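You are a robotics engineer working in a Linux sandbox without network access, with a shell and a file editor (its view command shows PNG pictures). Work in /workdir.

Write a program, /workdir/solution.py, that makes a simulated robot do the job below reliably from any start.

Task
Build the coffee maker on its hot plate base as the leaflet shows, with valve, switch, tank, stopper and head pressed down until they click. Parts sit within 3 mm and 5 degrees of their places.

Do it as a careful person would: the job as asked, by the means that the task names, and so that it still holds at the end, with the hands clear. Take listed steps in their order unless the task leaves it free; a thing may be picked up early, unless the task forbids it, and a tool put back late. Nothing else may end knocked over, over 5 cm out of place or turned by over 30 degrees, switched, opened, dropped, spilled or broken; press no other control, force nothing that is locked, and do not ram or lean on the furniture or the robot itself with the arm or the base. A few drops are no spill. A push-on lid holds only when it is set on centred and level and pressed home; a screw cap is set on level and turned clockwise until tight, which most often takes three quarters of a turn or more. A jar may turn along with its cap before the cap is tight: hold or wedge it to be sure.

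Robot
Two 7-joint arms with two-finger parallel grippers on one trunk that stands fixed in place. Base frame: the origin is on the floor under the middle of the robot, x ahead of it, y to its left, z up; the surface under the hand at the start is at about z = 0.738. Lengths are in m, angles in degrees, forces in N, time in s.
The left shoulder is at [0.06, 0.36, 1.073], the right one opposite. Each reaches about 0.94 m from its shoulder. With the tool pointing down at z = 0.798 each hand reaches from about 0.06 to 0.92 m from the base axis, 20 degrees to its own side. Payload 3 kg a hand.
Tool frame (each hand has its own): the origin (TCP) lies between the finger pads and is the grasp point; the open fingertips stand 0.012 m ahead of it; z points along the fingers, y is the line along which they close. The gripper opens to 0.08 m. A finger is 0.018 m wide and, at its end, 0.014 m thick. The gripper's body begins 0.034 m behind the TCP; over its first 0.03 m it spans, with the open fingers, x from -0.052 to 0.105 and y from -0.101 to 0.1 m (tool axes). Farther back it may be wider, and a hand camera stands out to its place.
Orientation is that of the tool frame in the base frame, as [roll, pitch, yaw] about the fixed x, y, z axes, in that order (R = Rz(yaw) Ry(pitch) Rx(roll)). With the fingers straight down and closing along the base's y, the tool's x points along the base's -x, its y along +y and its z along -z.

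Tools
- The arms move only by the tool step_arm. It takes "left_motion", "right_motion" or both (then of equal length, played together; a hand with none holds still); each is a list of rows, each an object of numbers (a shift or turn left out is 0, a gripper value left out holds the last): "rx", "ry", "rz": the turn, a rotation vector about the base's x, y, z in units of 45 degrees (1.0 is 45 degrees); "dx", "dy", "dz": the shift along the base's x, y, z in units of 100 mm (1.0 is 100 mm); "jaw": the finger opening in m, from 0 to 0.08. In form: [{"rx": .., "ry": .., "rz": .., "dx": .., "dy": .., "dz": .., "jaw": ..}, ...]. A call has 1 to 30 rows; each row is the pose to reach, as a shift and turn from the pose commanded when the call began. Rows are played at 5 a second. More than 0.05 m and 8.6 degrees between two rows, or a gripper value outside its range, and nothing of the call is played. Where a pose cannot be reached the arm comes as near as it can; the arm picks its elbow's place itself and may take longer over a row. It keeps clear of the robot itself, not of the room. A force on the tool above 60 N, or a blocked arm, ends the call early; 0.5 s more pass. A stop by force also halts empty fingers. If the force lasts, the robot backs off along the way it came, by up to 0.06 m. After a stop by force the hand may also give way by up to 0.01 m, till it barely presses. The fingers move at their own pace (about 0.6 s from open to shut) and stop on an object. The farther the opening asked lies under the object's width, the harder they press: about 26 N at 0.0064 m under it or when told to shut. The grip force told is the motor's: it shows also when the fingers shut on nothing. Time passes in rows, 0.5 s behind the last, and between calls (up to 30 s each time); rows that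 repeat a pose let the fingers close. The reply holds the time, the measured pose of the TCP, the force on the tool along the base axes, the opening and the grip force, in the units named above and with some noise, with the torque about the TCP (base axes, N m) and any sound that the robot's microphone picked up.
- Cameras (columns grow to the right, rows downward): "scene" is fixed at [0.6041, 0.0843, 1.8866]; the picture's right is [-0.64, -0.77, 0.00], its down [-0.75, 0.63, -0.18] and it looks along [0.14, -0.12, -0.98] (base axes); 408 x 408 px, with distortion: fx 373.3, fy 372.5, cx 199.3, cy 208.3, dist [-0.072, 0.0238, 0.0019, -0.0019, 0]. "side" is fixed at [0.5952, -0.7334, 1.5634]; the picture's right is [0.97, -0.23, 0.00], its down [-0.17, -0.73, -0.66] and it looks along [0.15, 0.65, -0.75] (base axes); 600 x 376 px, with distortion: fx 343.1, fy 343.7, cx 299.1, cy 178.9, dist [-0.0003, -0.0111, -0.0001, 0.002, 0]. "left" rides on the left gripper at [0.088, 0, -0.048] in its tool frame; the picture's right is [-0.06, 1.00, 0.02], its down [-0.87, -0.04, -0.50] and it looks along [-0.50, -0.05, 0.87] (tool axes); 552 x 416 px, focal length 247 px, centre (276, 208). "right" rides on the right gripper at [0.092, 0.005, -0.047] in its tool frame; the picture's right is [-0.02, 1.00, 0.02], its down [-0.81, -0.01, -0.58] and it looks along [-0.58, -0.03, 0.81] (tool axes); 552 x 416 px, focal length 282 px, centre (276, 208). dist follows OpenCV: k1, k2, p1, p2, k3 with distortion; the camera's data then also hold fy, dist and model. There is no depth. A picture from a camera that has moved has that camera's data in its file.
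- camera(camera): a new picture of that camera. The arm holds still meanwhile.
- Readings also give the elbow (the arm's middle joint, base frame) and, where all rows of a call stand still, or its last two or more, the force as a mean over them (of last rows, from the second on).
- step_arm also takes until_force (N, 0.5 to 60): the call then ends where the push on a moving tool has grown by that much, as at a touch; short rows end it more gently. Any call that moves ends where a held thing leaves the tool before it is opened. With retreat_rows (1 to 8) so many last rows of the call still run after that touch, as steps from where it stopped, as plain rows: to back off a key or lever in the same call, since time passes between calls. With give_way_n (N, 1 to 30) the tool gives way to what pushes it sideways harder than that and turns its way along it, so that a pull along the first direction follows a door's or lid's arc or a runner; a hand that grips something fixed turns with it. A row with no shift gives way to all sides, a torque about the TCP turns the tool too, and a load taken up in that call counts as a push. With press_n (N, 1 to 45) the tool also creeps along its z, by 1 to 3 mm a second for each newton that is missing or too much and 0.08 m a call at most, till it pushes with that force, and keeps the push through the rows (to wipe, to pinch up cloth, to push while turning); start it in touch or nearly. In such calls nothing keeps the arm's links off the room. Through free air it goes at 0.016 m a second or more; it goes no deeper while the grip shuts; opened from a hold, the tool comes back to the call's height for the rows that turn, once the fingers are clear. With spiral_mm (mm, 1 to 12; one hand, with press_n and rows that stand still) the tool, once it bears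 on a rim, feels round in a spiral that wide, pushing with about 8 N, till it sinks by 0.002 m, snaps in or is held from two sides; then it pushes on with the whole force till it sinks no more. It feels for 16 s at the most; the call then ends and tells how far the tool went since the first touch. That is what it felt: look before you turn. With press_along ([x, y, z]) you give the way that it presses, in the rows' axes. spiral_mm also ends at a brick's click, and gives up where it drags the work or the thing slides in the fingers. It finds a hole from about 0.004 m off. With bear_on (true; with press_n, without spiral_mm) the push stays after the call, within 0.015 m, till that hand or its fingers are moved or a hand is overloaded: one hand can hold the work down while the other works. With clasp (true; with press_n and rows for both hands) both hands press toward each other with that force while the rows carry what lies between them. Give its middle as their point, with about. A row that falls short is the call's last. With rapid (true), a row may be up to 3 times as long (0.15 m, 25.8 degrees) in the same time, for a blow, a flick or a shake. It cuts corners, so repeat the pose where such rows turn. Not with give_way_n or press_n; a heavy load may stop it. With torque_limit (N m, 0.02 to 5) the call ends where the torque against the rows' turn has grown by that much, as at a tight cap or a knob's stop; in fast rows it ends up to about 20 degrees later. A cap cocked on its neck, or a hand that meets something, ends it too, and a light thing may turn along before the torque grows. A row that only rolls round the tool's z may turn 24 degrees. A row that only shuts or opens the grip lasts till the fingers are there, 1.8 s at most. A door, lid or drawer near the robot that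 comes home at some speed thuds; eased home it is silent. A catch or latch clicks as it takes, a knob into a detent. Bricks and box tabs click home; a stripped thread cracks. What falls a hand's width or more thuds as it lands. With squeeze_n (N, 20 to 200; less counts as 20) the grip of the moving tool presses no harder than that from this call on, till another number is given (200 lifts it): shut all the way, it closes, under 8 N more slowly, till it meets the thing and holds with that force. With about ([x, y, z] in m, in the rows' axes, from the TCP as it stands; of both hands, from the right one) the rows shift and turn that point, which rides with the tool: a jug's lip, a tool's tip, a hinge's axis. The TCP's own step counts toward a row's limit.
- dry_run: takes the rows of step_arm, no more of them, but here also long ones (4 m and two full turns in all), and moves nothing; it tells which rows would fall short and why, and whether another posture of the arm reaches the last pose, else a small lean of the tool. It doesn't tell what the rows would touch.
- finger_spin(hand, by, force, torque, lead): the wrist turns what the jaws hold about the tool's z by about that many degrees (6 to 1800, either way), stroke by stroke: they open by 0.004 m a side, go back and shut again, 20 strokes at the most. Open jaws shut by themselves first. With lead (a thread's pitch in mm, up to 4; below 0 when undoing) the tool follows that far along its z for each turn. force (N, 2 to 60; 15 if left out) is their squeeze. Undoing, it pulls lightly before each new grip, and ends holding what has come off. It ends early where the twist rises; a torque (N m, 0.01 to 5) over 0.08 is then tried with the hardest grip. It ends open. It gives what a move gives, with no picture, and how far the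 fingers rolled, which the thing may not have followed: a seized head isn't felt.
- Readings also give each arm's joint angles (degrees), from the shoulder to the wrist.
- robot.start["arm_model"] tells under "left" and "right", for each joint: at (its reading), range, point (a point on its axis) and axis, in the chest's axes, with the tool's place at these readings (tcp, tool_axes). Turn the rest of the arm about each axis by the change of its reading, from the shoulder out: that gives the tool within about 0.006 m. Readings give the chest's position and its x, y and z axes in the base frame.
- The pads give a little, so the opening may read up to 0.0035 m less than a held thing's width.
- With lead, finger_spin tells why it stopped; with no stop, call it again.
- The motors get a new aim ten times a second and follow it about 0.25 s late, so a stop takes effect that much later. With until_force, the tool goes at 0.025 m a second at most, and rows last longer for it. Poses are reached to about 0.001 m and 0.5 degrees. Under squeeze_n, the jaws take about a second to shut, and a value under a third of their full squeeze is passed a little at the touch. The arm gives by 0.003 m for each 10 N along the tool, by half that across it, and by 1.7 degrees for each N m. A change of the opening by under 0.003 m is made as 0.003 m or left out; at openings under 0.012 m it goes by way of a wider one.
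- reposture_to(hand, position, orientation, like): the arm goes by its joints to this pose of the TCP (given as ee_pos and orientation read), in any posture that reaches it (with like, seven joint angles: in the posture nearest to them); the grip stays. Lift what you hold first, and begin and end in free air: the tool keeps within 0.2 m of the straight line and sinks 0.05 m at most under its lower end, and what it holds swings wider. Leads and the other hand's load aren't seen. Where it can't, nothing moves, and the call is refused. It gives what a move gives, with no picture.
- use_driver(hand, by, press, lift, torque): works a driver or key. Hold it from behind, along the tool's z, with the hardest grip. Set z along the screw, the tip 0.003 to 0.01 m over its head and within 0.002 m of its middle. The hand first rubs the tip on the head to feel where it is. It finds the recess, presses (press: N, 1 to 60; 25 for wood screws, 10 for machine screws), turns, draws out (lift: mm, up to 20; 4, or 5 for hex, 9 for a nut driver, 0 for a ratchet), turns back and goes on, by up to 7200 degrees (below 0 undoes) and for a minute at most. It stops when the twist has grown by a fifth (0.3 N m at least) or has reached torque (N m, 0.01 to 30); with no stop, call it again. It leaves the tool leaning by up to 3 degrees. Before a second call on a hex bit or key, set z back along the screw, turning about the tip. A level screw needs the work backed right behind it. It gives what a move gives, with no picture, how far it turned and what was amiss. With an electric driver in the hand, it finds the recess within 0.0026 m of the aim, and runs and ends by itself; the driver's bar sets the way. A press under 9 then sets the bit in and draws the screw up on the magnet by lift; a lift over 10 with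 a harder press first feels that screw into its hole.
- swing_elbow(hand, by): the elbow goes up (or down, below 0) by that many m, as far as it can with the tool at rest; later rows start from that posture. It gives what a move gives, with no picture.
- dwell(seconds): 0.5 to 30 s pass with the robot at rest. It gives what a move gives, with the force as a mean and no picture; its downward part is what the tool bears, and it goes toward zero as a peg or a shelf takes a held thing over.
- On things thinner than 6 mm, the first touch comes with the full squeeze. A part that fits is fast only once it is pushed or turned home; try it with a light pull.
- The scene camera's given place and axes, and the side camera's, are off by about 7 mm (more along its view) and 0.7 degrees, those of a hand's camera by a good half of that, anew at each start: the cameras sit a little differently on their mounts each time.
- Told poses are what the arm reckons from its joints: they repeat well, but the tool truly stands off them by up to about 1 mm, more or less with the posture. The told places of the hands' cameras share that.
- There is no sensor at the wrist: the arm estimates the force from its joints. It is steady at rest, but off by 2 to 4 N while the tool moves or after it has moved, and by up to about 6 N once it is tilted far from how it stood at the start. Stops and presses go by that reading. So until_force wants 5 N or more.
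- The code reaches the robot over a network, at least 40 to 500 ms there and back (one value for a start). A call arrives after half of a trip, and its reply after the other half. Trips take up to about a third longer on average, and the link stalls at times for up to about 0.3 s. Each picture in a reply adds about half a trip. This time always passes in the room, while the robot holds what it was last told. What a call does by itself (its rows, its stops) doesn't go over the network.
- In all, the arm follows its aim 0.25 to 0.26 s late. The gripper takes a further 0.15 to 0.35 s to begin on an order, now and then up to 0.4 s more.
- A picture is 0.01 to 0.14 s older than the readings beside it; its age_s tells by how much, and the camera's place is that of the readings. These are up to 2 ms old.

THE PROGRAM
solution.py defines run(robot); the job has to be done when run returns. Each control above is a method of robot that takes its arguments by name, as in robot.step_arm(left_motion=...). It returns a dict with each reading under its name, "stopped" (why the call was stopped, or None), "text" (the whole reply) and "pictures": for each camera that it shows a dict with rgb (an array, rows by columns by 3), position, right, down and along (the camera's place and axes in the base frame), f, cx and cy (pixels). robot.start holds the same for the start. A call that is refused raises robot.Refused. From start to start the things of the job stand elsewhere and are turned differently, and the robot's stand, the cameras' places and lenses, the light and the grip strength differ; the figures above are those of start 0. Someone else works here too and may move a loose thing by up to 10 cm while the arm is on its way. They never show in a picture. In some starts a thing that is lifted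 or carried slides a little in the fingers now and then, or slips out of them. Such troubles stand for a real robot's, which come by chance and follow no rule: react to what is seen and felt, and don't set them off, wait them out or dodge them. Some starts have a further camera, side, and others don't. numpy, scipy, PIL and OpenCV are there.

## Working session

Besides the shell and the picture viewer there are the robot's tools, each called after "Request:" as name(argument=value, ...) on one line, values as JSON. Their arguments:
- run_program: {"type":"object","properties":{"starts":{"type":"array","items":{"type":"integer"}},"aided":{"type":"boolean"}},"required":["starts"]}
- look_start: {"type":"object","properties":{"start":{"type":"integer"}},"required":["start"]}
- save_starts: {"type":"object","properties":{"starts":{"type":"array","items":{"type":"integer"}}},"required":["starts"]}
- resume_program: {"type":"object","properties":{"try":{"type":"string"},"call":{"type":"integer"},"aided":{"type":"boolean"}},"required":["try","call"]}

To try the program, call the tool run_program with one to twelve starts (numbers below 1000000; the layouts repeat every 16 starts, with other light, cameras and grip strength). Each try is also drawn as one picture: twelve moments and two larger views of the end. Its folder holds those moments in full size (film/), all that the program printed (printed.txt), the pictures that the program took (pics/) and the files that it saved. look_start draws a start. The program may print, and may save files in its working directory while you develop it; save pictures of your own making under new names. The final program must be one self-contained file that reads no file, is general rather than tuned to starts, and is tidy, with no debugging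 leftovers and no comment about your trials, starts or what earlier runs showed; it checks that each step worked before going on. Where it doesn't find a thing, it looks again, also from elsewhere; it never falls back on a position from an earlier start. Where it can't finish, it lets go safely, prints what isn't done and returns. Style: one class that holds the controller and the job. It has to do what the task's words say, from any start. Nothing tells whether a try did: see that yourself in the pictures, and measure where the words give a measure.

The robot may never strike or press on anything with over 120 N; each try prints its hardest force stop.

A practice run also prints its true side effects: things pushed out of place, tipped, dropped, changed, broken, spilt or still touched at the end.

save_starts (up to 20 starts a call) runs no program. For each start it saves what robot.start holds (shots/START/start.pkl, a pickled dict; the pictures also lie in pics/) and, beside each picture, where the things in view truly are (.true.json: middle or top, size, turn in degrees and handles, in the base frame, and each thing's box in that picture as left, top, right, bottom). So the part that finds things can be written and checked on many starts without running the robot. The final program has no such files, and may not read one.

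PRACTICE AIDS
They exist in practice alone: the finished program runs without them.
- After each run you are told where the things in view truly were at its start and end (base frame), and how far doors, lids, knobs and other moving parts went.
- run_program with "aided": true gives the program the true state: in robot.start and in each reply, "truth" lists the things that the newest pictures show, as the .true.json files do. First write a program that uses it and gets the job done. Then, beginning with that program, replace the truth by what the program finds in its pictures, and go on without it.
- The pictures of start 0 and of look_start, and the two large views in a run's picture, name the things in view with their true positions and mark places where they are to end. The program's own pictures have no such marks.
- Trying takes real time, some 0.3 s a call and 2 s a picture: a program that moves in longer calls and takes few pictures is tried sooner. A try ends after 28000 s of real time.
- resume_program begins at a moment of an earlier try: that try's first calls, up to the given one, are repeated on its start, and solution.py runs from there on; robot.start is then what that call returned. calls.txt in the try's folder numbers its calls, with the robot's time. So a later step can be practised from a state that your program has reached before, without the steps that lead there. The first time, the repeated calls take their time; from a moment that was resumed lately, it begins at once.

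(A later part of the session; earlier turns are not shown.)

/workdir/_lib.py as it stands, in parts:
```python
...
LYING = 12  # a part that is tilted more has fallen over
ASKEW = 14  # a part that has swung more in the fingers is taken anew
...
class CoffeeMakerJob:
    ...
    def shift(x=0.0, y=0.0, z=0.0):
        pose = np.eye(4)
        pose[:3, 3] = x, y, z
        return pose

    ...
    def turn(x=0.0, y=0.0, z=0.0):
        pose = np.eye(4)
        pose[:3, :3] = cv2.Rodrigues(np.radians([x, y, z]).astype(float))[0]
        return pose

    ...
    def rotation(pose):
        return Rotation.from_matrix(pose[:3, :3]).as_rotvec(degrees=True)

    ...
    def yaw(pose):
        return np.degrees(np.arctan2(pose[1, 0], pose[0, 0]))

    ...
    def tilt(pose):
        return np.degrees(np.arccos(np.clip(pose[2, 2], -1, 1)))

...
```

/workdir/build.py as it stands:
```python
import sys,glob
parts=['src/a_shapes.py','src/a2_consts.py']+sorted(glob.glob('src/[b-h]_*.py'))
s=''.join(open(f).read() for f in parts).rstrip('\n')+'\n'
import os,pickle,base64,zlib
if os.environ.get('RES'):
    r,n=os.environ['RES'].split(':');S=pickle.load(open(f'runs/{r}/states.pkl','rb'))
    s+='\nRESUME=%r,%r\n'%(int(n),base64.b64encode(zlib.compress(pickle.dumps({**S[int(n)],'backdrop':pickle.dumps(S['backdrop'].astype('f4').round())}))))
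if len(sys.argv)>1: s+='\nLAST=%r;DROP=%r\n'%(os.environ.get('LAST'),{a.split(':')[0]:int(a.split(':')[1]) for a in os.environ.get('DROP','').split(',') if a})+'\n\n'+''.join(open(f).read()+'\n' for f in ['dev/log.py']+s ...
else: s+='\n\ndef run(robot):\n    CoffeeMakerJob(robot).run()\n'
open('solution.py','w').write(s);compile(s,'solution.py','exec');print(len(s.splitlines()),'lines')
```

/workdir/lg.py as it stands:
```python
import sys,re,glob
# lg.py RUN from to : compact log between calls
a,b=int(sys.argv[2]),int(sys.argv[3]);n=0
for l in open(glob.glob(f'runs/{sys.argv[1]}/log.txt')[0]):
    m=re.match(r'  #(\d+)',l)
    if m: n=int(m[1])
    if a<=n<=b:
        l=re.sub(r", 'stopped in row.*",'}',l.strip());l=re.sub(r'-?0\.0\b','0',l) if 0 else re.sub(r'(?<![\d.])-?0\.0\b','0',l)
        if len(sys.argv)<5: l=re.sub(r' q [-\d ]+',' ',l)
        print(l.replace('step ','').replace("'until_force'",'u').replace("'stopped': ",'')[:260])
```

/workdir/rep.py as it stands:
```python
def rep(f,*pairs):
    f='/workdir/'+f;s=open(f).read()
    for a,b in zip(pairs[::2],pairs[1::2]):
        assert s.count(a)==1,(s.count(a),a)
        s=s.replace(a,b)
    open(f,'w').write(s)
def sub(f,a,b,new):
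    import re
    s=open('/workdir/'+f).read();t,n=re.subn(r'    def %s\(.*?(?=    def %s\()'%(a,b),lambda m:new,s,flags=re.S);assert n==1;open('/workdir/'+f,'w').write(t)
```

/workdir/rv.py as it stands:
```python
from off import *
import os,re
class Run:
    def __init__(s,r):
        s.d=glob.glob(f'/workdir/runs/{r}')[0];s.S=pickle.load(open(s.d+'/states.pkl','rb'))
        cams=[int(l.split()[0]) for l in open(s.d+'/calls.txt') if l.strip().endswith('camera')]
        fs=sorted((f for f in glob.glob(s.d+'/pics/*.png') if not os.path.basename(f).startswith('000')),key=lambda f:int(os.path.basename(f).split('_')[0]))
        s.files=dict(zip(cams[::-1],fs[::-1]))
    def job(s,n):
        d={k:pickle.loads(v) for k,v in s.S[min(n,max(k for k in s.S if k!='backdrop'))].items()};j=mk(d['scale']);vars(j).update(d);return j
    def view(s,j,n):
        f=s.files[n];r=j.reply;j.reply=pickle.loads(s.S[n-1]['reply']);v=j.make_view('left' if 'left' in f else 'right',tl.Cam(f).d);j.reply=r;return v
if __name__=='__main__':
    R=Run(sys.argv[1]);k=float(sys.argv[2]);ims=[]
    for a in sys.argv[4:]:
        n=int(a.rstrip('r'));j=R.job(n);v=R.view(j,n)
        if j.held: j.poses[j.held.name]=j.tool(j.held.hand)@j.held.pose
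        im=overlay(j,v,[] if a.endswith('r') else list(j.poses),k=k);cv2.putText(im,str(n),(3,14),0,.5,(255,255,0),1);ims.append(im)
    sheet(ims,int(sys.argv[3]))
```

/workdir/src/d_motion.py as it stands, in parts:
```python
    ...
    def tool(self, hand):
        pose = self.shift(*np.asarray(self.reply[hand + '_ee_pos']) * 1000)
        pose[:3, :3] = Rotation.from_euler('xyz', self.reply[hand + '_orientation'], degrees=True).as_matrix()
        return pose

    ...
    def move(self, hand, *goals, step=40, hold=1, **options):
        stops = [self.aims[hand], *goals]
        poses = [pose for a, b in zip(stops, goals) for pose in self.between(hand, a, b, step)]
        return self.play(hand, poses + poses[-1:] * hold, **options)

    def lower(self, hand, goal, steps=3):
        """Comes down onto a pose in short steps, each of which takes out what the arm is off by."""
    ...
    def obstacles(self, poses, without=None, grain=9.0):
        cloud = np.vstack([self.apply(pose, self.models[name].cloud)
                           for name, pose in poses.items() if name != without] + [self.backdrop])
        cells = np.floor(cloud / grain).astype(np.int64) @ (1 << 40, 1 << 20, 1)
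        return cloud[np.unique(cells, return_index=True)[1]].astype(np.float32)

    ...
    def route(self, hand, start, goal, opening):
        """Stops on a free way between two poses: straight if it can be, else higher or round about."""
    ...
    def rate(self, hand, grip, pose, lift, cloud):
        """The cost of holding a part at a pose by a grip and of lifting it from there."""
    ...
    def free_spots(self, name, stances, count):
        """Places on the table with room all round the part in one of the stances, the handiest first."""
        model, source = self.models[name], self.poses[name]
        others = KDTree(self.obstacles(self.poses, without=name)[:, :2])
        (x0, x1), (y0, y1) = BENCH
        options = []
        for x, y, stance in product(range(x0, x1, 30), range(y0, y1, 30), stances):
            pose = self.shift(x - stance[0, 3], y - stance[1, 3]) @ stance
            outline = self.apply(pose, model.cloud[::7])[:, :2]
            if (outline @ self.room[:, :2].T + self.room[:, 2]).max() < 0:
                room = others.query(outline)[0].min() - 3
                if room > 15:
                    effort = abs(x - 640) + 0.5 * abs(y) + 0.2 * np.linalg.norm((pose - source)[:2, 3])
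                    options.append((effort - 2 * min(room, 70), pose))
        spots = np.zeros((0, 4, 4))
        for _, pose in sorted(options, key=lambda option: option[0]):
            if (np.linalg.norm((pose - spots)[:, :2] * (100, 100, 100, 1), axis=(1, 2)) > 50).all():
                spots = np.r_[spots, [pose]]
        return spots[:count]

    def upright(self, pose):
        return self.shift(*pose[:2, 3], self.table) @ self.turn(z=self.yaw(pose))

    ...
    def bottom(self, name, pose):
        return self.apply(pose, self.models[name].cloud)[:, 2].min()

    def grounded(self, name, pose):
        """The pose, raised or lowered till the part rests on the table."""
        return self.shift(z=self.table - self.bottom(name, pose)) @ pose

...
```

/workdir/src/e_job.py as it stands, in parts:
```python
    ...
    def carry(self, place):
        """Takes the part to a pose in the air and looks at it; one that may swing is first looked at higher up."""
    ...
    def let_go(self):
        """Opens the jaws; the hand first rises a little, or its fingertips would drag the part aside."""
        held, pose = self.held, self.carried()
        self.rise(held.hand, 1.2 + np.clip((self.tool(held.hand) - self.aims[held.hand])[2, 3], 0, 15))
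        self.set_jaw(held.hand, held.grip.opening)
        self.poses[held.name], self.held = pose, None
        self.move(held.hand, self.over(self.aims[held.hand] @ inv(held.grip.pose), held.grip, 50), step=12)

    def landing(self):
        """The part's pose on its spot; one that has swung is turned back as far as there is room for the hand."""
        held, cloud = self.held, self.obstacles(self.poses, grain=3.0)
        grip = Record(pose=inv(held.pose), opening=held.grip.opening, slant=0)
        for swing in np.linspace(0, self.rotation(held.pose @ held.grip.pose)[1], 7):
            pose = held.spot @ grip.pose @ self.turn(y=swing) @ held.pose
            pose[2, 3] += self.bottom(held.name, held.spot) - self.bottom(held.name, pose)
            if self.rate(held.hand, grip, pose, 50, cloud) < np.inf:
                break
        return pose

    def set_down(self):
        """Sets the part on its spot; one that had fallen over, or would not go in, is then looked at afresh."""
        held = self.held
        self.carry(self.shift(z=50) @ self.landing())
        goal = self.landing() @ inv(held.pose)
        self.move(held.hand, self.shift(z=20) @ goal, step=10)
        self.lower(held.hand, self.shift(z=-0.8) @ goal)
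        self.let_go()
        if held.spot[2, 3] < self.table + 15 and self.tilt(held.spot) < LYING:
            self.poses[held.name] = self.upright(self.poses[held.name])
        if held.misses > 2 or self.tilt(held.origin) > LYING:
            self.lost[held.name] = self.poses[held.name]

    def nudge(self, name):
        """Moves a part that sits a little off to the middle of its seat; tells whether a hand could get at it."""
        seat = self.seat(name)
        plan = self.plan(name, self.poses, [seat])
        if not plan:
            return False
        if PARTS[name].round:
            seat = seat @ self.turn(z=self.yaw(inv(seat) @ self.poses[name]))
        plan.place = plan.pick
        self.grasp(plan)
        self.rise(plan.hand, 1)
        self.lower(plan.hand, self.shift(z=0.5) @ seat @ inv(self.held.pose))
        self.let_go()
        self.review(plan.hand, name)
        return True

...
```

```bash
cd /workdir && python3 lg.py 047_start160 355 400 | grep -vE "sight_tube|check_grip arm 0\.[0-4]|sight_machine" | cut -c1-130; tail -1 runs/047_start160/log.txt
```

```text
#356 r 16 [-45.7 57.0 241.1]  -> [551.3 -110.5 1054.3] F [0.3 0.9 -0.8] w11.8 g47 
#357 cam right
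#358 r 9 [-82.3 64.7 -86.7]  -> [468.6 -46.1 967.7] F [1.1 0 0.9] w11.8 g47 
#359 cam right
<genexpr> jug 0.80 142 [0.9 -0.2 -0.1 -0.5 -0.5 0.5]
<genexpr> jug 0.79 144 [0 -0.3 -0.2 -0.1 -0.4 1.3]
> 359 review jug [0.2 -1.0 -0.1 -0.5 -0.5 1.3] true [0.4 -1.2 0 0 0] False
#360 r 20 [248.2 65.1 100.4]  -> [716.7 19.6 1067.5] F [-0.8 -0.4 -0.1] w11.8 g47 
#361 cam right
check_grip arm 0.50 103 [-3.8 0 2.8 -0.3 -18.4 -0.1]
check_grip arm 0.63 107 [-3.6 0 0.8 0.1 -19.5 0.5]
check_grip arm 0.61 116 [-3.8 -0.1 -1.1 0.7 -18.6 1.1]
check_grip arm 0.61 207 [-3.4 0 10.9 0 -13.6 0.3]
check_grip arm 0.65 104 [-2.7 0 5.9 -0.2 -15.6 0.4]
check_grip arm 0.63 108 [-2.5 0 2.3 0 -16.2 0.5]
check_grip arm 0.64 111 [-2.5 0 -0.7 0.1 -16.3 0.6]
check_grip arm 0.77 114 [-1.9 -0.1 0.6 0.7 -17.5 1.1]
check_grip arm 0.66 105 [-1.6 0 11.3 -0.2 -9.6 0.4]
check_grip arm 0.71 108 [-1.6 0 6.9 -0.2 -10.6 0.4]
check_grip arm 0.71 108 [-1.4 0 1.4 -0.2 -11.5 0.4]
check_grip arm 0.82 115 [-0.8 -0.1 1.1 0.1 -12.7 0.7]
check_grip arm 0.82 116 [-1.5 0 -3.1 0 -12.5 0.7]
> 361 TROUBLE arm the arm has swung in the fingers
#362 r 7 [0 0 40.0]  -> [717.1 18.9 1108.1] F [1.0 0.1 -1.4] w11.8 g48 
#363 r 7 [0 0 40.0]  -> [717.6 19.1 1147.3] F [0.6 0.5 -1.3] w11.8 g47 
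#364 r 27 [-119.2 -174.8 -194.7]  -> [597.8 -155.2 953.3] F [0.7 -0.8 1.5] w11.8 g46 
#365 cam right
check_grip arm 0.83 116 [-0.1 0 0 0 -0.1 0]
#366 r 6 [0 0 -75.0]  -> [598.0 -156.0 878.3] F [0.7 -0.7 1.5] w11.8 g47 
#367 cam right
check_grip arm 0.90 117 [-0.1 0 0 0 -0.1 0]
#368 r 6 [0 0 -30.0]  -> [598.0 -155.3 848.4] F [1.2 -1.8 0.7] w11.8 g47 
#369 r 7 [0 0 -15.8] {u: 8} -> [598.2 -155.6 832.4] F [1.3 -0.9 0.7] w11.8 g47 
#370 r 3 [-0.2 -0.1 -2.4] {u: 8} -> [598.1 -154.5 831.5] F [1.5 0.2 3.7] w11.8 g47 
#371 r 3 [-0.1 -0.8 -3.5] {u: 8} -> [598.1 -153.6 830.2] F [1.3 4.2 8.5] w11.8 g47 
#372 r 3 [0 0 4.8]  -> [597.7 -156.4 831.4] F [1.7 -0.9 -0.3] w11.8 g47 
#373 r 3 [0 0 0]  -> [597.7 -156.4 831.4] F [1.9 -0.8 -0.2] w22.8 g0 {'heard': 'thud'}
#374 r 8 [0 0 50.0]  -> [597.4 -156.2 880.9] F [1.0 0.8 -0.8] w22.8 g0 
#375 r 7 [0 0 40.0]  -> [597.7 -156.8 921.3] F [-0.4 1.2 -0.7] w22.8 g0 
#376 r 7 [0 0 40.0]  -> [597.3 -156.4 961.4] F [-0.8 0.3 -0.7] w22.8 g0 
> 376 pick arm right 17 [-30.7 0 15.5 39.0 0 175.7]
#377 r 13 [1.6 21.7 -147.3]  -> [599.3 -135.0 813.5] F [-0.7 0 0] w22.8 g0 
#378 cam right
sight_part arm 0.56 259 [-0.3 -0.1 0 0 0 -0.1]
sight_part arm 0.56 260 [-0.1 0 0 0 0 0]
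#379 r 6 [-0.1 0.4 -32.0]  -> [599.3 -134.3 782.3] F [-0.1 0.3 -0.3] w22.8 g0 
#380 cam right
sight_part arm 0.47 269 [-0.1 0 0 0 0 0]
sight_part arm 0.51 529 [-0.1 0 0 0 0 0]
#381 r 3 [0 0.2 -4.0]  -> [599.2 -134.2 778.5] F [0.7 0.6 0] w22.8 g0 
#382 r 8 [0 0 -21.5] {u: 8} -> [599.0 -133.8 756.6] F [-1.0 0.1 0.9] w22.8 g0 
#383 r 3 [0.1 -0.4 -2.5] {u: 8} -> [599.0 -134.8 754.6] F [-0.7 0.8 0.9] w22.8 g0 
#384 r 3 [0 0 0] {'squeeze_n': 20} -> [599.1 -134.9 753.7] F [-0.6 0.8 1.1] w12.7 g15 
#385 r 3 [0 0 0] {'squeeze_n': 200} -> [599.1 -134.9 753.7] F [-0.6 0.8 1.1] w12.3 g44 
#386 r 8 [0 0 60.0]  -> [599.7 -134.6 814.0] F [0.9 0.7 -0.6] w12.3 g44 
#387 cam right
check_grip arm 0.80 105 [-8.9 -0.1 4.9 0 0.5 -0.1]
check_grip arm 1.00 102 [-8.3 0 4.8 0 1.0 -0.1]
#388 r 6 [-0.8 -9.6 61.3]  -> [598.8 -144.1 875.3] F [0.7 1.2 -1.1] w12.3 g44 
#389 cam right
check_grip arm 0.98 89 [-0.1 0 0 0 0 0]
#390 r 6 [0 0 -70.2]  -> [598.4 -143.8 805.1] F [0.8 -0.2 1.3] w12.3 g44 
#391 cam right
check_grip arm 0.99 103 [-0.2 0 0 0 0 0]
#392 r 6 [0 0 -30.0]  -> [598.5 -143.8 774.6] F [-0.1 0.2 1.0] w12.3 g44 
#393 r 7 [0 0 -15.8] {u: 8} -> [599.0 -143.8 759.2] F [0.1 1.5 1.2] w12.3 g44 
#394 r 3 [-0.4 -0.4 -2.3] {u: 8} -> [598.2 -144.4 757.5] F [0.3 1.6 0.5] w12.3 g44 
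#395 r 3 [0.2 0 -2.9] {u: 8} -> [598.3 -144.5 754.6] F [0.5 2.3 2.7] w12.3 g44 
#396 r 3 [0 0 1.6]  -> [598.2 -144.6 755.4] F [0.9 1.7 -0.4] w12.3 g44 
#397 r 3 [0 0 0]  -> [598.1 -144.5 755.4] F [0.9 1.7 0.1] w22.3 g0 
#398 r 8 [0 0 50.0]  -> [598.2 -144.7 805.5] F [0.8 0.9 -0.6] w22.3 g0 
> 398 pick arm right 55 [7.7 0 14.7 23.5 0 178.5] to [650.0 -260.0 738.6 0 0 -93.6]
#399 r 5 [-1.7 -28.1 7.5]  -> [596.8 -172.5 813.5] F [0.5 1.5 0.8] w22.3 g0 
#400 cam right
sight_part arm 0.97 146 [-0.7 -0.4 0 0 0 -0.7]
sight_part arm 0.97 146 [0 0 0 0 0 0]
> 486 END switch[0.3 -0.8 0.0 0.0 0.0] valve tube[0.4 -0.3 -0.4 0.0 0.0] tank[0.2 -0.1 -0.5 0.0 0.0] jug[0.4 -1.2 -0.0 0.0 0.0] stopper[0.4 -1.3 -0.6 0.0 0.0] head[-0.6 -0.8 0.2 0.0 0.0] cone[-0.1 -0.4 -0.2 0.0 0.0] mesh[-0.1 -0.4 -0.2 0.0 -1.0] arm[0.7 -1.2 -0.4 1.0 -1.0] cover[0.3 -0.5 -0.4 0.0 0.0] cpu 11
```

```bash
cd /workdir && export OMP_NUM_THREADS=1 && python3 - <<'E'
from rep import *
s=open('src/e_job.py').read()
a=s.index('    def landing(self)');b=s.index('    def nudge(self')
s=s[:a]+'''    def landing(self):
        """The pose in which to set the part down; one that has swung goes where the hand can best turn it back."""
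        held, cloud = self.held, self.obstacles(self.poses, grain=3.0)
        grip = Record(pose=inv(held.pose), opening=held.grip.opening, slant=0)
        swing, spots = self.rotation(held.pose @ held.grip.pose)[1], [held.spot]
        if abs(swing) > ASKEW:
            stances = [self.grounded(held.name, self.turn(z=a) @ held.spot) for a in range(0, 360, 45)]
            spots += list(self.free_spots(held.name, stances, 60))
        for rest, spot in product(np.linspace(0, swing, 7), spots):
            pose = spot @ grip.pose @ self.turn(y=rest) @ held.pose
            pose[2, 3] += self.bottom(held.name, spot) - self.bottom(held.name, pose)
            if self.rate(held.hand, grip, pose, 50, cloud) < np.inf:
                return pose
        return held.spot

    def set_down(self):
        """Sets the part on its spot; one that was tilted, or would not go in, is then looked at afresh."""
        held, spot = self.held, self.landing()
        self.carry(self.shift(z=50) @ spot)
        self.move(held.hand, self.shift(z=20) @ spot @ inv(held.pose), step=10)
        self.lower(held.hand, self.shift(z=-0.8) @ spot @ inv(held.pose))
        self.let_go()
        if spot[2, 3] < self.table + 15 and self.tilt(spot) < LYING:
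            self.poses[held.name] = self.upright(self.poses[held.name])
        if held.misses > 2 or max(self.tilt(held.origin), self.tilt(spot)) > LYING:
            self.lost[held.name] = self.poses[held.name]

'''+s[b:]
open('src/e_job.py','w').write(s)
rep('src/d_motion.py',"model, source = self.models[name], self.poses[name]\n        others = KDTree","model, source = self.models[name], self.poses.get(name, stances[0])\n        others = KDTree")
E
cat > t36.py <<'E'
from rv import *
R=Run('047_start160');j=R.job(363);j.backdrop=R.S['backdrop'];H=j.held;t=time.time();p0=H.pose
for back in (0,20,45,60,75):
    H.pose=j.turn(y=back)@p0
    p=j.landing();tool=p@inv(H.pose)
    print(j.rotation(H.pose@H.grip.pose)[1].round(),p[:3,3].round(),round(j.tilt(p)),round(j.yaw(p)),tool[:3,2],j.route(H.hand,j.aims[H.hand],j.shift(z=125)@tool,12) is not None,round(time.time()-t,1))
E
python3 t36.py; RES=045_start160:355 python3 build.py dev/x3.py
```

```text
-43.0 [ 650. -260.  739.] 0 132 [-0.31  0.35 -0.89] True 0.6
-23.0 [ 650. -260.  739.] 0 -93 [-0.01 -0.13 -0.99] True 1.1
2.0 [ 595. -198.  739.] 0 -93 [ 0.01  0.3  -0.95] True 1.3
17.0 [ 595. -198.  739.] 0 -93 [ 0.02  0.54 -0.84] True 1.7
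32.0 [ 595. -204.  750.] 11 -93 [ 0.03  0.6  -0.8 ] True 2.2
1893 lines
```

Request:
resume_program(try="045_start160", call=355, aided=true)

```text
start 160: the program ran to its end; ended at 822 s after 106 calls; force stops 0; side effects: none; picture: runs/048_start160/film.png
truly, at the start (base frame, m): hot plate base middle [0.697, -0.018, 0.758], turned -119.0 degrees; riser tube middle [0.888, -0.022, 0.838], turned -94.0 degrees; steel jug middle [0.799, -0.245, 0.783], turned -102.0 degrees; filter cone middle [0.679, -0.442, 0.766], turned -107.0 degrees; mesh filter middle [0.793, -0.401, 0.764], turned -62.0 degrees; spray arm middle [0.595, -0.197, 0.746], turned -93.0 degrees; top cover middle [0.684, 0.353, 0.751], turned -107.0 degrees; inlet valve middle [0.646, 0.185, 0.757], turned -94.0 degrees; rocker switch middle [0.741, -0.187, 0.752], turned -115.0 degrees; water tank middle [0.813, 0.187, 0.813], turned -71.0 degrees; jug stopper middle [0.67, -0.276, 0.749], turned -114.0 degrees; brew head middle [0.862, 0.367, 0.761], turned -83.0 degrees; leaflet middle [1.025, -0.294, 0.875], turned -86.0 degrees
truly, at the end (base frame, m): hot plate base middle [0.697, -0.018, 0.758], turned -118.0 degrees; riser tube middle [0.727, 0.04, 0.852], turned -15.0 degrees; steel jug middle [0.669, -0.068, 0.818], turned -118.0 degrees; filter cone middle [0.679, -0.051, 0.91], turned -106.0 degrees; mesh filter middle [0.679, -0.051, 0.912], turned -119.0 degrees; spray arm middle [0.702, -0.007, 0.946], turned -119.0 degrees; top cover middle [0.696, -0.017, 0.963], turned -118.0 degrees; rocker switch middle [0.611, -0.064, 0.769], turned -118.0 degrees; water tank middle [0.727, 0.039, 0.845], turned -118.0 degrees; jug stopper middle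 [0.678, -0.051, 0.866], turned -111.0 degrees; brew head middle [0.697, -0.016, 0.935], turned -118.0 degrees
arm: the arm has swung in the fingers
The coffee maker is built.
```

```bash
cd /workdir && python3 lg.py 048_start160 361 382 | grep -vE "sight_tube|check_grip arm 0\.[0-7]|sight_machine" | cut -c1-130; grep "^>" runs/048_start160/log.txt | cut -c1-330
```

```text
#361 cam right
check_grip arm 0.81 203 [2.2 0 4.9 -0.1 -9.0 0.2]
check_grip arm 0.80 215 [-0.1 0.2 4.4 -1.0 -6.1 -0.2]
check_grip arm 0.81 217 [-1.2 0.2 -0.6 -1.3 -5.8 -0.4]
check_grip arm 0.88 185 [4.4 0 7.2 -0.1 -2.8 0.2]
> 361 TROUBLE arm the arm has swung in the fingers
#362 r 7 [0 0 40.0]  -> [717.0 19.0 1108.4] F [-0.1 1.2 -0.6] w12.2 g47 
#363 r 30 [-43.0 -306.7 -140.6]  -> [674.7 -286.9 967.2] F [0.3 0.8 -0.6] w12.0 g46 
#364 r 5 [0 0 -84.0]  -> [674.1 -287.2 883.1] F [1.0 -0.7 1.2] w12.0 g45 
#365 cam right
check_grip arm 0.93 200 [0.1 0 0.1 0 -0.1 0]
#366 r 6 [0 0 -75.0]  -> [674.4 -287.2 807.9] F [1.7 -0.2 1.6] w12.0 g46 
#367 cam right
check_grip arm 0.94 200 [0.1 0 0.1 0 -0.1 0]
#368 r 6 [0 0 -30.0]  -> [674.0 -287.0 778.4] F [0.6 -0.3 1.1] w12.0 g46 
#369 r 7 [0 0 -15.8] {u: 8} -> [674.0 -287.2 762.5] F [0.8 -0.5 0.6] w12.0 g46 
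#370 r 3 [0.2 -0.1 -2.4] {u: 8} -> [674.0 -287.2 761.0] F [0.3 -0.3 2.5] w12.0 g46 
#371 r 3 [0.2 -0.1 -3.1] {u: 8} -> [674.8 -287.2 758.9] F [-0.6 -0.7 4.5] w12.0 g46 
#372 r 3 [0 0 2.9]  -> [674.4 -287.1 760.0] F [0.6 -0.1 -0.1] w12.0 g46 
#373 r 3 [0 0 0]  -> [674.5 -287.1 760.0] F [0.6 0 0.2] w22.1 g0 
#374 r 8 [0 0 50.0]  -> [674.4 -286.9 810.0] F [0.8 0.6 -0.6] w22.1 g0 
> 374 pick arm right 5 [-30.7 0 13.5 7.9 0 179.8]
#375 r 7 [-3.8 4.7 2.0]  -> [670.8 -282.5 812.1] F [-0.2 0.8 1.0] w22.1 g0 
#376 cam right
sight_part arm 0.97 145 [0.2 0.2 0 0 0 -0.2]
sight_part arm 0.96 145 [0 0 0 0 0 0]
#377 r 6 [-0.4 -0.1 -32.0]  -> [670.7 -282.7 780.1] F [-0.1 0.1 1.6] w22.1 g0 
#378 cam right
sight_part arm 0.89 283 [-0.2 -0.3 0 0 0 -0.1]
sight_part arm 0.92 428 [0 0.1 0 0 0 0]
#379 r 3 [0.2 0 -4.0]  -> [670.4 -282.3 775.9] F [0.1 0.5 1.6] w22.1 g0 
#380 r 8 [0 0 -21.5] {u: 8} -> [670.6 -282.8 754.8] F [-0.3 0 0.5] w22.1 g0 
#381 r 3 [0 0 -2.6] {u: 8} -> [670.7 -282.7 752.0] F [-0.7 0.2 1.0] w22.1 g0 
#382 r 3 [0 0 0] {'squeeze_n': 20} -> [670.7 -282.7 752.0] F [-0.5 0.1 0.7] w12.7 g19 
> 359 review jug [0.3 -1.1 -0.0 -0.4 -0.3 1.5] true [0.4 -1.2 -0.0 0.0 0.0] False
> 361 TROUBLE arm the arm has swung in the fingers
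> 374 pick arm right 5 [-30.7 0.0 13.5 7.9 -0.0 179.8] 
> 422 review arm [-1.1 -0.7 1.3 0.0 0.8 -0.4] true [-1.5 -1.2 -0.4 1.0 -1.0] False
> 422 pick cover left 3 [0.0 0.0 22.1 0.0 -5.0 0.0] 
> 452 review cover [0.2 -0.7 0.4 0.3 0.1 -0.0] true [0.7 -1.4 -0.4 0.0 0.0] False
> 458 review jug [0.3 -1.1 -0.4 -0.2 -0.4 0.5] true [0.4 -1.2 -0.0 0.0 0.0] False
> 461 END switch[0.3 -0.8 0.0 0.0 0.0] valve tube[-0.5 -0.7 -0.4 0.0 0.0] tank[0.2 -0.1 -0.5 0.0 0.0] jug[0.4 -1.2 -0.0 0.0 0.0] stopper[0.4 -1.3 -0.6 0.0 0.0] head[-0.6 -0.8 0.2 0.0 0.0] cone[-0.1 -0.4 -0.2 0.0 0.0] mesh[-0.1 -0.4 -0.2 0.0 -1.0] arm[-0.7 -0.7 -0.4 1.0 -1.0] cover[0.7 -1.4 -0.4 0.0 0.0] cpu 9
```

```bash
cd /workdir; python3 build.py dev/x3.py
```

```text
1891 lines
```

Request:
run_program(starts=[162,163,165,169,171,172,173,175], aided=true)

```text
start 162: the program ran to its end; ended at 885 s after 542 calls; force stops 0; side effects: none; picture: runs/049_start162/film.png
truly, at the start (base frame, m): hot plate base middle [0.697, 0.011, 0.752], turned -54.0 degrees; riser tube middle [0.884, -0.007, 0.832], turned -92.0 degrees; steel jug middle [0.891, -0.137, 0.777], turned -79.0 degrees; filter cone middle [0.843, -0.333, 0.76], turned -124.0 degrees; mesh filter middle [0.688, -0.413, 0.758], turned -117.0 degrees; spray arm middle [0.599, -0.225, 0.74], turned -98.0 degrees; top cover middle [0.665, 0.365, 0.746], turned -96.0 degrees; inlet valve middle [0.635, 0.19, 0.752], turned -92.0 degrees; rocker switch middle [0.787, -0.193, 0.747], turned -109.0 degrees; water tank middle [0.81, 0.18, 0.808], turned -85.0 degrees; jug stopper middle [0.699, -0.283, 0.744], turned -83.0 degrees; brew head middle [0.826, 0.363, 0.755], turned -91.0 degrees
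truly, at the end (base frame, m): hot plate base middle [0.695, 0.011, 0.752], turned -54.0 degrees; riser tube middle [0.657, 0.063, 0.846], turned 7.0 degrees; steel jug middle [0.728, -0.036, 0.812], turned -54.0 degrees; filter cone middle [0.718, -0.019, 0.904], turned -132.0 degrees; mesh filter middle [0.717, -0.019, 0.906], turned -54.0 degrees; spray arm middle [0.688, 0.019, 0.939], turned -54.0 degrees; top cover middle [0.694, 0.012, 0.957], turned -54.0 degrees; inlet valve middle [0.63, 0.043, 0.766], turned -56.0 degrees; rocker switch middle [0.699, -0.085, 0.764], turned -54.0 degrees; water tank middle [0.657, 0.063, 0.839], turned -54.0 degrees; jug stopper middle [0.716, -0.02, 0.86], turned -48.0 degrees; brew head middle [0.694, 0.012, 0.928], turned -54.0 degrees
valve: it does not slip in
The coffee maker is built.

start 163: the program ran to its end; ended at 870 s after 447 calls; force stops 1, the hardest at 68 N; side effects: none; picture: runs/049_start163/film.png
truly, at the start (base frame, m): hot plate base middle [0.691, -0.07, 0.757], turned -103.0 degrees; riser tube middle [0.87, -0.08, 0.838], turned -97.0 degrees; steel jug middle [0.743, -0.285, 0.783], turned -98.0 degrees; filter cone middle [0.763, -0.432, 0.765], turned -103.0 degrees; mesh filter middle [0.605, -0.449, 0.763], turned -113.0 degrees; spray arm middle [0.556, -0.296, 0.745], turned -95.0 degrees; top cover middle [0.703, 0.303, 0.751], turned -107.0 degrees; inlet valve middle [0.64, 0.139, 0.757], turned -97.0 degrees; rocker switch middle [0.681, -0.232, 0.752], turned -130.0 degrees; water tank middle [0.795, 0.138, 0.813], turned -111.0 degrees; jug stopper middle [0.655, -0.312, 0.749], turned -117.0 degrees; brew head middle [0.932, 0.293, 0.76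], turned -59.0 degrees; leaflet middle [0.972, -0.368, 0.88], turned -108.0 degrees
truly, at the end (base frame, m): hot plate base middle [0.688, -0.072, 0.757], turned -102.0 degrees; riser tube middle [0.702, -0.008, 0.852], turned -124.0 degrees; steel jug middle [0.677, -0.128, 0.817], turned -103.0 degrees; filter cone middle [0.682, -0.108, 0.91], turned -84.0 degrees; mesh filter middle [0.681, -0.108, 0.912], turned -102.0 degrees; top cover middle [0.689, -0.071, 0.963], turned -102.0 degrees; inlet valve middle [0.669, -0.001, 0.771], turned -111.0 degrees; rocker switch middle [0.619, -0.14, 0.769], turned -102.0 degrees; water tank middle [0.702, -0.008, 0.845], turned -102.0 degrees; jug stopper middle [0.681, -0.109, 0.865], turned -129.0 degrees; brew head middle [0.689, -0.07, 0.934], turned -102.0 degrees
The coffee maker is built.

start 165: the program ran to its end; ended at 789 s after 447 calls; force stops 0; side effects: none; picture: runs/049_start165/film.png
truly, at the start (base frame, m): hot plate base middle [0.71, 0.087, 0.754], turned -104.0 degrees; riser tube middle [0.862, 0.109, 0.838], turned -85.0 degrees; steel jug middle [0.857, -0.06, 0.78], turned -90.0 degrees; filter cone middle [0.825, -0.278, 0.762], turned -62.0 degrees; mesh filter middle [0.702, -0.329, 0.76], turned -111.0 degrees; spray arm middle [0.602, -0.144, 0.741], turned -88.0 degrees; top cover middle [0.603, 0.486, 0.747], turned -69.0 degrees; inlet valve middle [0.59, 0.274, 0.753], turned -85.0 degrees; rocker switch middle [0.684, -0.048, 0.748], turned -48.0 degrees; water tank middle [0.771, 0.312, 0.812], turned -98.0 degrees; jug stopper middle [0.73, -0.153, 0.745], turned -95.0 degrees; brew head middle [0.819, 0.477, 0.757], turned -84.0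 degrees; leaflet middle [1.07, -0.065, 0.872], turned -71.0 degrees
truly, at the end (base frame, m): hot plate base middle [0.71, 0.087, 0.754], turned -104.0 degrees; riser tube middle [0.726, 0.153, 0.852], turned -40.0 degrees; steel jug middle [0.695, 0.03, 0.816], turned -104.0 degrees; filter cone middle [0.7, 0.049, 0.913], turned -46.0 degrees; mesh filter middle [0.7, 0.05, 0.915], turned -105.0 degrees; spray arm middle [0.712, 0.099, 0.951], turned -105.0 degrees; top cover middle [0.71, 0.089, 0.969], turned -104.0 degrees; rocker switch middle [0.635, 0.019, 0.765], turned -104.0 degrees; water tank middle [0.726, 0.153, 0.845], turned -104.0 degrees; jug stopper middle [0.7, 0.049, 0.867], turned -19.0 degrees; brew head middle [0.71, 0.089, 0.939], turned -104.0 degrees
jug: the jug is not where it was
The coffee maker is built.

start 169: the program ran to its end; ended at 1157 s after 611 calls; force stops 0; side effects: none; picture: runs/049_start169/film.png
truly, at the start (base frame, m): hot plate base middle [0.652, 0.119, 0.756], turned -75.0 degrees; riser tube middle [0.859, 0.141, 0.837], turned -82.0 degrees; steel jug middle [0.789, -0.099, 0.781], turned -67.0 degrees; filter cone middle [0.782, -0.247, 0.764], turned -48.0 degrees; mesh filter middle [0.667, -0.274, 0.762], turned -68.0 degrees; spray arm middle [0.609, -0.122, 0.744], turned -83.0 degrees; top cover middle [0.597, 0.47, 0.749], turned -92.0 degrees; inlet valve middle [0.579, 0.291, 0.755], turned -82.0 degrees; rocker switch middle [0.731, 0.005, 0.75], turned -83.0 degrees; water tank middle [0.689, 0.294, 0.812], turned -95.0 degrees; jug stopper middle [0.711, -0.16, 0.747], turned -85.0 degrees; brew head middle [0.832, 0.499, 0.759], turned -84.0 degrees
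truly, at the end (base frame, m): hot plate base middle [0.653, 0.12, 0.756], turned -75.0 degrees; riser tube middle [0.636, 0.183, 0.851], turned -157.0 degrees; steel jug middle [0.667, 0.064, 0.816], turned -75.0 degrees; filter cone middle [0.663, 0.084, 0.91], turned -3.0 degrees; mesh filter middle [0.662, 0.085, 0.912], turned -75.0 degrees; spray arm middle [0.651, 0.131, 0.946], turned -75.0 degrees; top cover middle [0.653, 0.122, 0.964], turned -75.0 degrees; inlet valve middle [0.603, 0.174, 0.77], turned -97.0 degrees; rocker switch middle [0.622, 0.027, 0.767], turned -75.0 degrees; water tank middle [0.636, 0.183, 0.845], turned -75.0 degrees; jug stopper middle [0.662, 0.083, 0.865], turned 140.0 degrees; brew head middle [0.653, 0.121, 0.935], turned -75.0 degrees
valve: it does not slip in
The coffee maker is built.

start 171: the program ran to its end; ended at 727 s after 411 calls; force stops 0; side effects: none; picture: runs/049_start171/film.png
truly, at the start (base frame, m): hot plate base middle [0.742, 0.036, 0.762], turned -80.0 degrees; riser tube middle [0.871, 0.014, 0.847], turned -92.0 degrees; steel jug middle [0.808, -0.172, 0.789], turned -113.0 degrees; filter cone middle [0.588, -0.397, 0.771], turned -115.0 degrees; mesh filter middle [0.772, -0.354, 0.769], turned -109.0 degrees; spray arm middle [0.588, -0.121, 0.75], turned -89.0 degrees; top cover middle [0.664, 0.398, 0.755], turned -86.0 degrees; inlet valve middle [0.623, 0.213, 0.762], turned -92.0 degrees; rocker switch middle [0.717, -0.109, 0.756], turned -79.0 degrees; water tank middle [0.734, 0.223, 0.821], turned -106.0 degrees; jug stopper middle [0.677, -0.192, 0.753], turned -78.0 degrees; brew head middle [0.888, 0.368, 0.766], turned -73.0 degrees
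truly, at the end (base frame, m): hot plate base middle [0.741, 0.035, 0.762], turned -80.0 degrees; riser tube middle [0.729, 0.103, 0.862], turned -172.0 degrees; steel jug middle [0.751, -0.025, 0.826], turned -80.0 degrees; filter cone middle [0.749, -0.004, 0.924], turned 152.0 degrees; mesh filter middle [0.748, -0.004, 0.926], turned -79.0 degrees; spray arm middle [0.739, 0.047, 0.962], turned -80.0 degrees; top cover middle [0.742, 0.036, 0.98], turned -80.0 degrees; inlet valve middle [0.694, 0.096, 0.777], turned -38.0 degrees; rocker switch middle [0.7, -0.06, 0.774], turned -79.0 degrees; water tank middle [0.729, 0.102, 0.855], turned -80.0 degrees; jug stopper middle [0.747, -0.005, 0.877], turned -99.0 degrees; brew head middle [0.741, 0.036, 0.95], turned -80.0 degrees
cover: the cover is not where it was
The coffee maker is built.

start 172: the program ran to its end; ended at 839 s after 478 calls; force stops 0; side effects: none; picture: runs/049_start172/film.png
truly, at the start (base frame, m): hot plate base middle [0.748, 0.018, 0.752], turned -102.0 degrees; riser tube middle [0.88, 0.04, 0.838], turned -89.0 degrees; steel jug middle [0.811, -0.203, 0.779], turned -94.0 degrees; filter cone middle [0.783, -0.335, 0.761], turned -95.0 degrees; mesh filter middle [0.644, -0.38, 0.759], turned -66.0 degrees; spray arm middle [0.594, -0.218, 0.74], turned -83.0 degrees; top cover middle [0.722, 0.46, 0.745], turned -87.0 degrees; inlet valve middle [0.624, 0.228, 0.752], turned -90.0 degrees; rocker switch middle [0.605, 0.009, 0.746], turned -89.0 degrees; water tank middle [0.81, 0.179, 0.812], turned -96.0 degrees; jug stopper middle [0.667, -0.251, 0.744], turned -82.0 degrees; brew head middle [0.909, 0.38, 0.756], turned -97.0 degrees
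truly, at the end (base frame, m): hot plate base middle [0.748, 0.019, 0.752], turned -102.0 degrees; riser tube middle [0.762, 0.086, 0.853], turned -58.0 degrees; steel jug middle [0.735, -0.039, 0.816], turned -101.0 degrees; filter cone middle [0.783, -0.335, 0.761], turned -95.0 degrees; mesh filter middle [0.644, -0.38, 0.759], turned -66.0 degrees; spray arm middle [0.594, -0.218, 0.74], turned -83.0 degrees; top cover middle [0.722, 0.46, 0.745], turned -87.0 degrees; inlet valve middle [0.727, 0.094, 0.767], turned 64.0 degrees; rocker switch middle [0.674, -0.053, 0.764], turned -102.0 degrees; water tank middle [0.762, 0.086, 0.846], turned -102.0 degrees; jug stopper middle [0.739, -0.019, 0.867], turned 26.0 degrees; brew head middle [0.909, 0.38, 0.756], turned -97.0 degrees
switch: the switch has swung in the fingers
switch: the grasp missed
head: the head is not where it was
head: the head is not where it was
head: the head is not where it was
head: the head is not where it was
head: the head is not where it was
head: the head is not where it was
head: the head is not where it was
head: the head is not where it was
head: the head is not where it was
head: the head is not where it was
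Not done: head, cone, mesh, arm, cover

start 173: the program ran to its end; ended at 756 s after 413 calls; force stops 1, the hardest at 60 N; side effects: none; picture: runs/049_start173/film.png
truly, at the start (base frame, m): hot plate base middle [0.698, 0.102, 0.756], turned -103.0 degrees; riser tube middle [0.849, 0.106, 0.838], turned -84.0 degrees; steel jug middle [0.821, -0.3, 0.782], turned -9.0 degrees; filter cone middle [0.767, -0.114, 0.764], turned -70.0 degrees; mesh filter middle [0.632, -0.321, 0.762], turned -108.0 degrees; spray arm middle [0.59, -0.127, 0.744], turned -85.0 degrees; top cover middle [0.599, 0.434, 0.749], turned -81.0 degrees; inlet valve middle [0.576, 0.269, 0.756], turned -84.0 degrees; rocker switch middle [0.643, -0.086, 0.75], turned -87.0 degrees; water tank middle [0.752, 0.26, 0.813], turned -98.0 degrees; jug stopper middle [0.663, -0.153, 0.748], turned -72.0 degrees; brew head middle [0.768, 0.478, 0.759], turned -76.0 degrees
truly, at the end (base frame, m): hot plate base middle [0.697, 0.103, 0.756], turned -103.0 degrees; riser tube middle [0.712, 0.167, 0.852], turned -33.0 degrees; steel jug middle [0.684, 0.046, 0.817], turned -103.0 degrees; filter cone middle [0.69, 0.065, 0.911], turned -128.0 degrees; mesh filter middle [0.689, 0.065, 0.913], turned -102.0 degrees; spray arm middle [0.7, 0.114, 0.948], turned -102.0 degrees; top cover middle [0.698, 0.104, 0.965], turned -102.0 degrees; inlet valve middle [0.678, 0.175, 0.771], turned 72.0 degrees; rocker switch middle [0.626, 0.034, 0.768], turned -103.0 degrees; water tank middle [0.712, 0.167, 0.845], turned -102.0 degrees; jug stopper middle [0.688, 0.065, 0.866], turned 6.0 degrees; brew head middle [0.698, 0.104, 0.936], turned -102.0 degrees
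valve: stopped in row 7 (left hand): the held thing left the tool; the commanded pose is now the measured one
valve: the valve slipped out
tube: it did not go in
The coffee maker is built.

start 175: the program ran to its end; ended at 795 s after 450 calls; force stops 0; side effects: none; picture: runs/049_start175/film.png
truly, at the start (base frame, m): hot plate base middle [0.738, -0.037, 0.76], turned -68.0 degrees; riser tube middle [0.892, -0.026, 0.841], turned -94.0 degrees; steel jug middle [0.787, -0.232, 0.785], turned -93.0 degrees; filter cone middle [0.734, -0.427, 0.768], turned -88.0 degrees; mesh filter middle [0.602, -0.372, 0.766], turned -102.0 degrees; spray arm middle [0.607, -0.218, 0.748], turned -104.0 degrees; top cover middle [0.73, 0.404, 0.753], turned -90.0 degrees; inlet valve middle [0.65, 0.18, 0.759], turned -94.0 degrees; rocker switch middle [0.619, -0.12, 0.754], turned -77.0 degrees; water tank middle [0.806, 0.146, 0.816], turned -122.0 degrees; jug stopper middle [0.689, -0.276, 0.751], turned -116.0 degrees; brew head middle [0.917, 0.325, 0.763], turned -94.0 degrees
truly, at the end (base frame, m): hot plate base middle [0.737, -0.038, 0.76], turned -67.0 degrees; riser tube middle [0.712, 0.022, 0.855], turned -10.0 degrees; steel jug middle [0.758, -0.091, 0.82], turned -68.0 degrees; filter cone middle [0.751, -0.073, 0.913], turned -36.0 degrees; mesh filter middle [0.752, -0.073, 0.915], turned -67.0 degrees; spray arm middle [0.733, -0.028, 0.95], turned -67.0 degrees; top cover middle [0.736, -0.037, 0.967], turned -67.0 degrees; inlet valve middle [0.68, 0.009, 0.773], turned -86.0 degrees; rocker switch middle [0.718, -0.134, 0.771], turned -67.0 degrees; water tank middle [0.712, 0.022, 0.848], turned -67.0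 degrees; jug stopper middle [0.751, -0.073, 0.869], turned -33.0 degrees; brew head middle [0.736, -0.037, 0.938], turned -67.0 degrees
switch: the switch has swung in the fingers
switch: the switch has swung in the fingers
switch: the switch has swung in the fingers
switch: the switch has swung in the fingers
The coffee maker is built.
```

```bash
cd /workdir; L=runs/049_start172/log.txt; grep -n "head" $L | head -24 | cut -c1-130; grep "^> .*survey" $L
```

```text
45:    search head 0.96 979 [906.7 379.7 734.0 0.0 0.0 -96.8]
596:> 372 pick head left 10 [-23.7 0.0 34.4 19.6 -19.6 88.4] 
601:    sight_part head 0.37 567 [0.2 0.6 -0.0 -0.0 -0.0 0.0]
602:> 376 TROUBLE head the head is not where it was
609:    search head 0.94 1110 [908.4 380.9 732.8 -0.0 -0.0 -96.9]
610:    search_anyhow head 0.00 0 [-0.0 0.0 0.0 0.0 0.0 -0.0]
611:> 382 true head [909.0 380.0 756.0] 0 seen [908.2 380.9 756.3] 0
612:> 382 pick head left 10 [-23.7 0.0 34.4 19.6 -19.6 88.4] 
615:    sight_part head 0.73 570 [-0.0 0.0 -0.0 -0.0 -0.0 -0.0]
616:    sight_part head 0.73 570 [-0.0 0.0 -0.0 -0.0 -0.0 0.0]
619:    sight_part head 0.36 339 [0.1 -1.1 -0.0 0.0 -0.0 -0.0]
620:> 386 TROUBLE head the head is not where it was
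628:    search head 0.95 1158 [908.4 381.0 732.8 -0.0 -0.0 -96.9]
629:    search_anyhow head 0.00 0 [-0.0 0.0 0.0 0.0 0.0 -0.0]
630:> 393 true head [909.0 380.0 756.0] 0 seen [908.2 381.0 756.3] 0
631:> 393 pick head left 10 [-23.7 0.0 34.4 19.6 -19.6 88.4] 
634:    sight_part head 0.52 570 [0.1 -0.5 -0.0 -0.0 0.0 -0.0]
635:    sight_part head 0.52 570 [0.0 -0.0 -0.0 -0.0 -0.0 -0.0]
638:    sight_part head 0.37 340 [0.2 -0.8 -0.0 0.0 -0.0 -0.0]
639:> 397 TROUBLE head the head is not where it was
647:    search head 0.95 1131 [908.6 381.0 732.8 -0.0 -0.0 -96.9]
648:    search_anyhow head 0.00 0 [-0.0 0.0 0.0 0.0 0.0 -0.0]
649:> 404 true head [909.0 380.0 756.0] 0 seen [908.4 381.0 756.3] 0
650:> 404 pick head left 10 [-23.7 0.0 34.4 19.6 -19.6 88.4] 
> 32 survey scale 1.017/1.024 table 732.8/732
```

```bash
cd /workdir && export OMP_NUM_THREADS=1; python3 lg.py 049_start172 382 386 | cut -c1-120; sed -n 613,617p runs/049_start172/log.txt | cut -c1-170; python3 rv.py 049_start172 1.3 2 384 386; python3 - <<'E'
from rv import *
for r in ('172','171','175','162'):
    j=Run('049_start'+r).job(100)
    print(r,[np.r_[m[:3,3],j.rotation(m)] for m in j.mounts.values()])
E
grep -h "^> .*survey" runs/049*/log.txt
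```

```text
#382 cam left
search head 0.94 1110 [908.4 380.9 732.8 0 0 -96.9]
search_anyhow head 0.00 0 [0 0 0 0 0 0]
> 382 true head [909.0 380.0 756.0] 0 seen [908.2 380.9 756.3] 0
> 382 pick head left 10 [-23.7 0 34.4 19.6 -19.6 88.4]
#383 l 8 [36.6 -105.3 -133.0]  -> [911.2 404.3 826.8] F [-0.5 0 0.6] w16.8 g0 
#384 cam left
sight_part head 0.73 570 [0 0 0 0 0 0]
sight_part head 0.73 570 [0 0 0 0 0 0]
#385 l 6 [0.1 0 -32.0]  -> [911.3 404.4 794.5] F [-0.5 -1.7 0.1] w16.8 g0 
#386 cam left
sight_part head 0.36 339 [0.1 -1.1 0 0 0 0]
> 386 TROUBLE head the head is not where it was
  #383 step l 8 [36.6 -105.3 -133.0]  -> [911.2 404.3 826.8] F [-0.5 0.0 0.6] w16.8 g0 q 0 58 8 31 -16 
  #384 cam left 
    sight_part head 0.73 570 [-0.0 0.0 -0.0 -0.0 -0.0 -0.0]
    sight_part head 0.73 570 [-0.0 0.0 -0.0 -0.0 -0.0 0.0]
  #385 step l 6 [0.1 0.0 -32.0]  -> [911.3 404.4 794.5] F [-0.5 -1.7 0.1] w16.8 g0 q 0 54 8 30 -16 
172 [array([ 2.82, -2.17, -5.47, -0.18, -0.09,  0.17]), array([ 0.34, -2.67,  2.31, -0.64,  0.14, -0.24])]
171 [array([-4.41, -2.37, -2.48,  0.05, -0.01,  0.34]), array([ 1.93,  1.64,  4.39,  0.09, -0.69,  0.19])]
175 [array([ 1.95,  1.6 , -1.13,  0.29, -0.18, -0.11]), array([-0.15, -0.31, -0.41, -0.05,  0.07,  0.1 ])]
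162 [array([ 1.33,  0.09,  1.48,  0.1 ,  0.41, -0.13]), array([-4.63, -4.98,  0.06, -0.08, -0.1 ,  0.32])]
> 32 survey scale 0.953/0.953 table 733.3/733
> 32 survey scale 0.959/0.962 table 738.2/738
> 32 survey scale 1.002/1.005 table 733.9/733
> 32 survey scale 0.964/0.972 table 738.2/736
> 32 survey scale 1.018/1.019 table 742.5/742
> 32 survey scale 1.017/1.024 table 732.8/732
> 32 survey scale 0.977/0.976 table 736.9/736
> 32 survey scale 0.965/0.967 table 740.6/740
```

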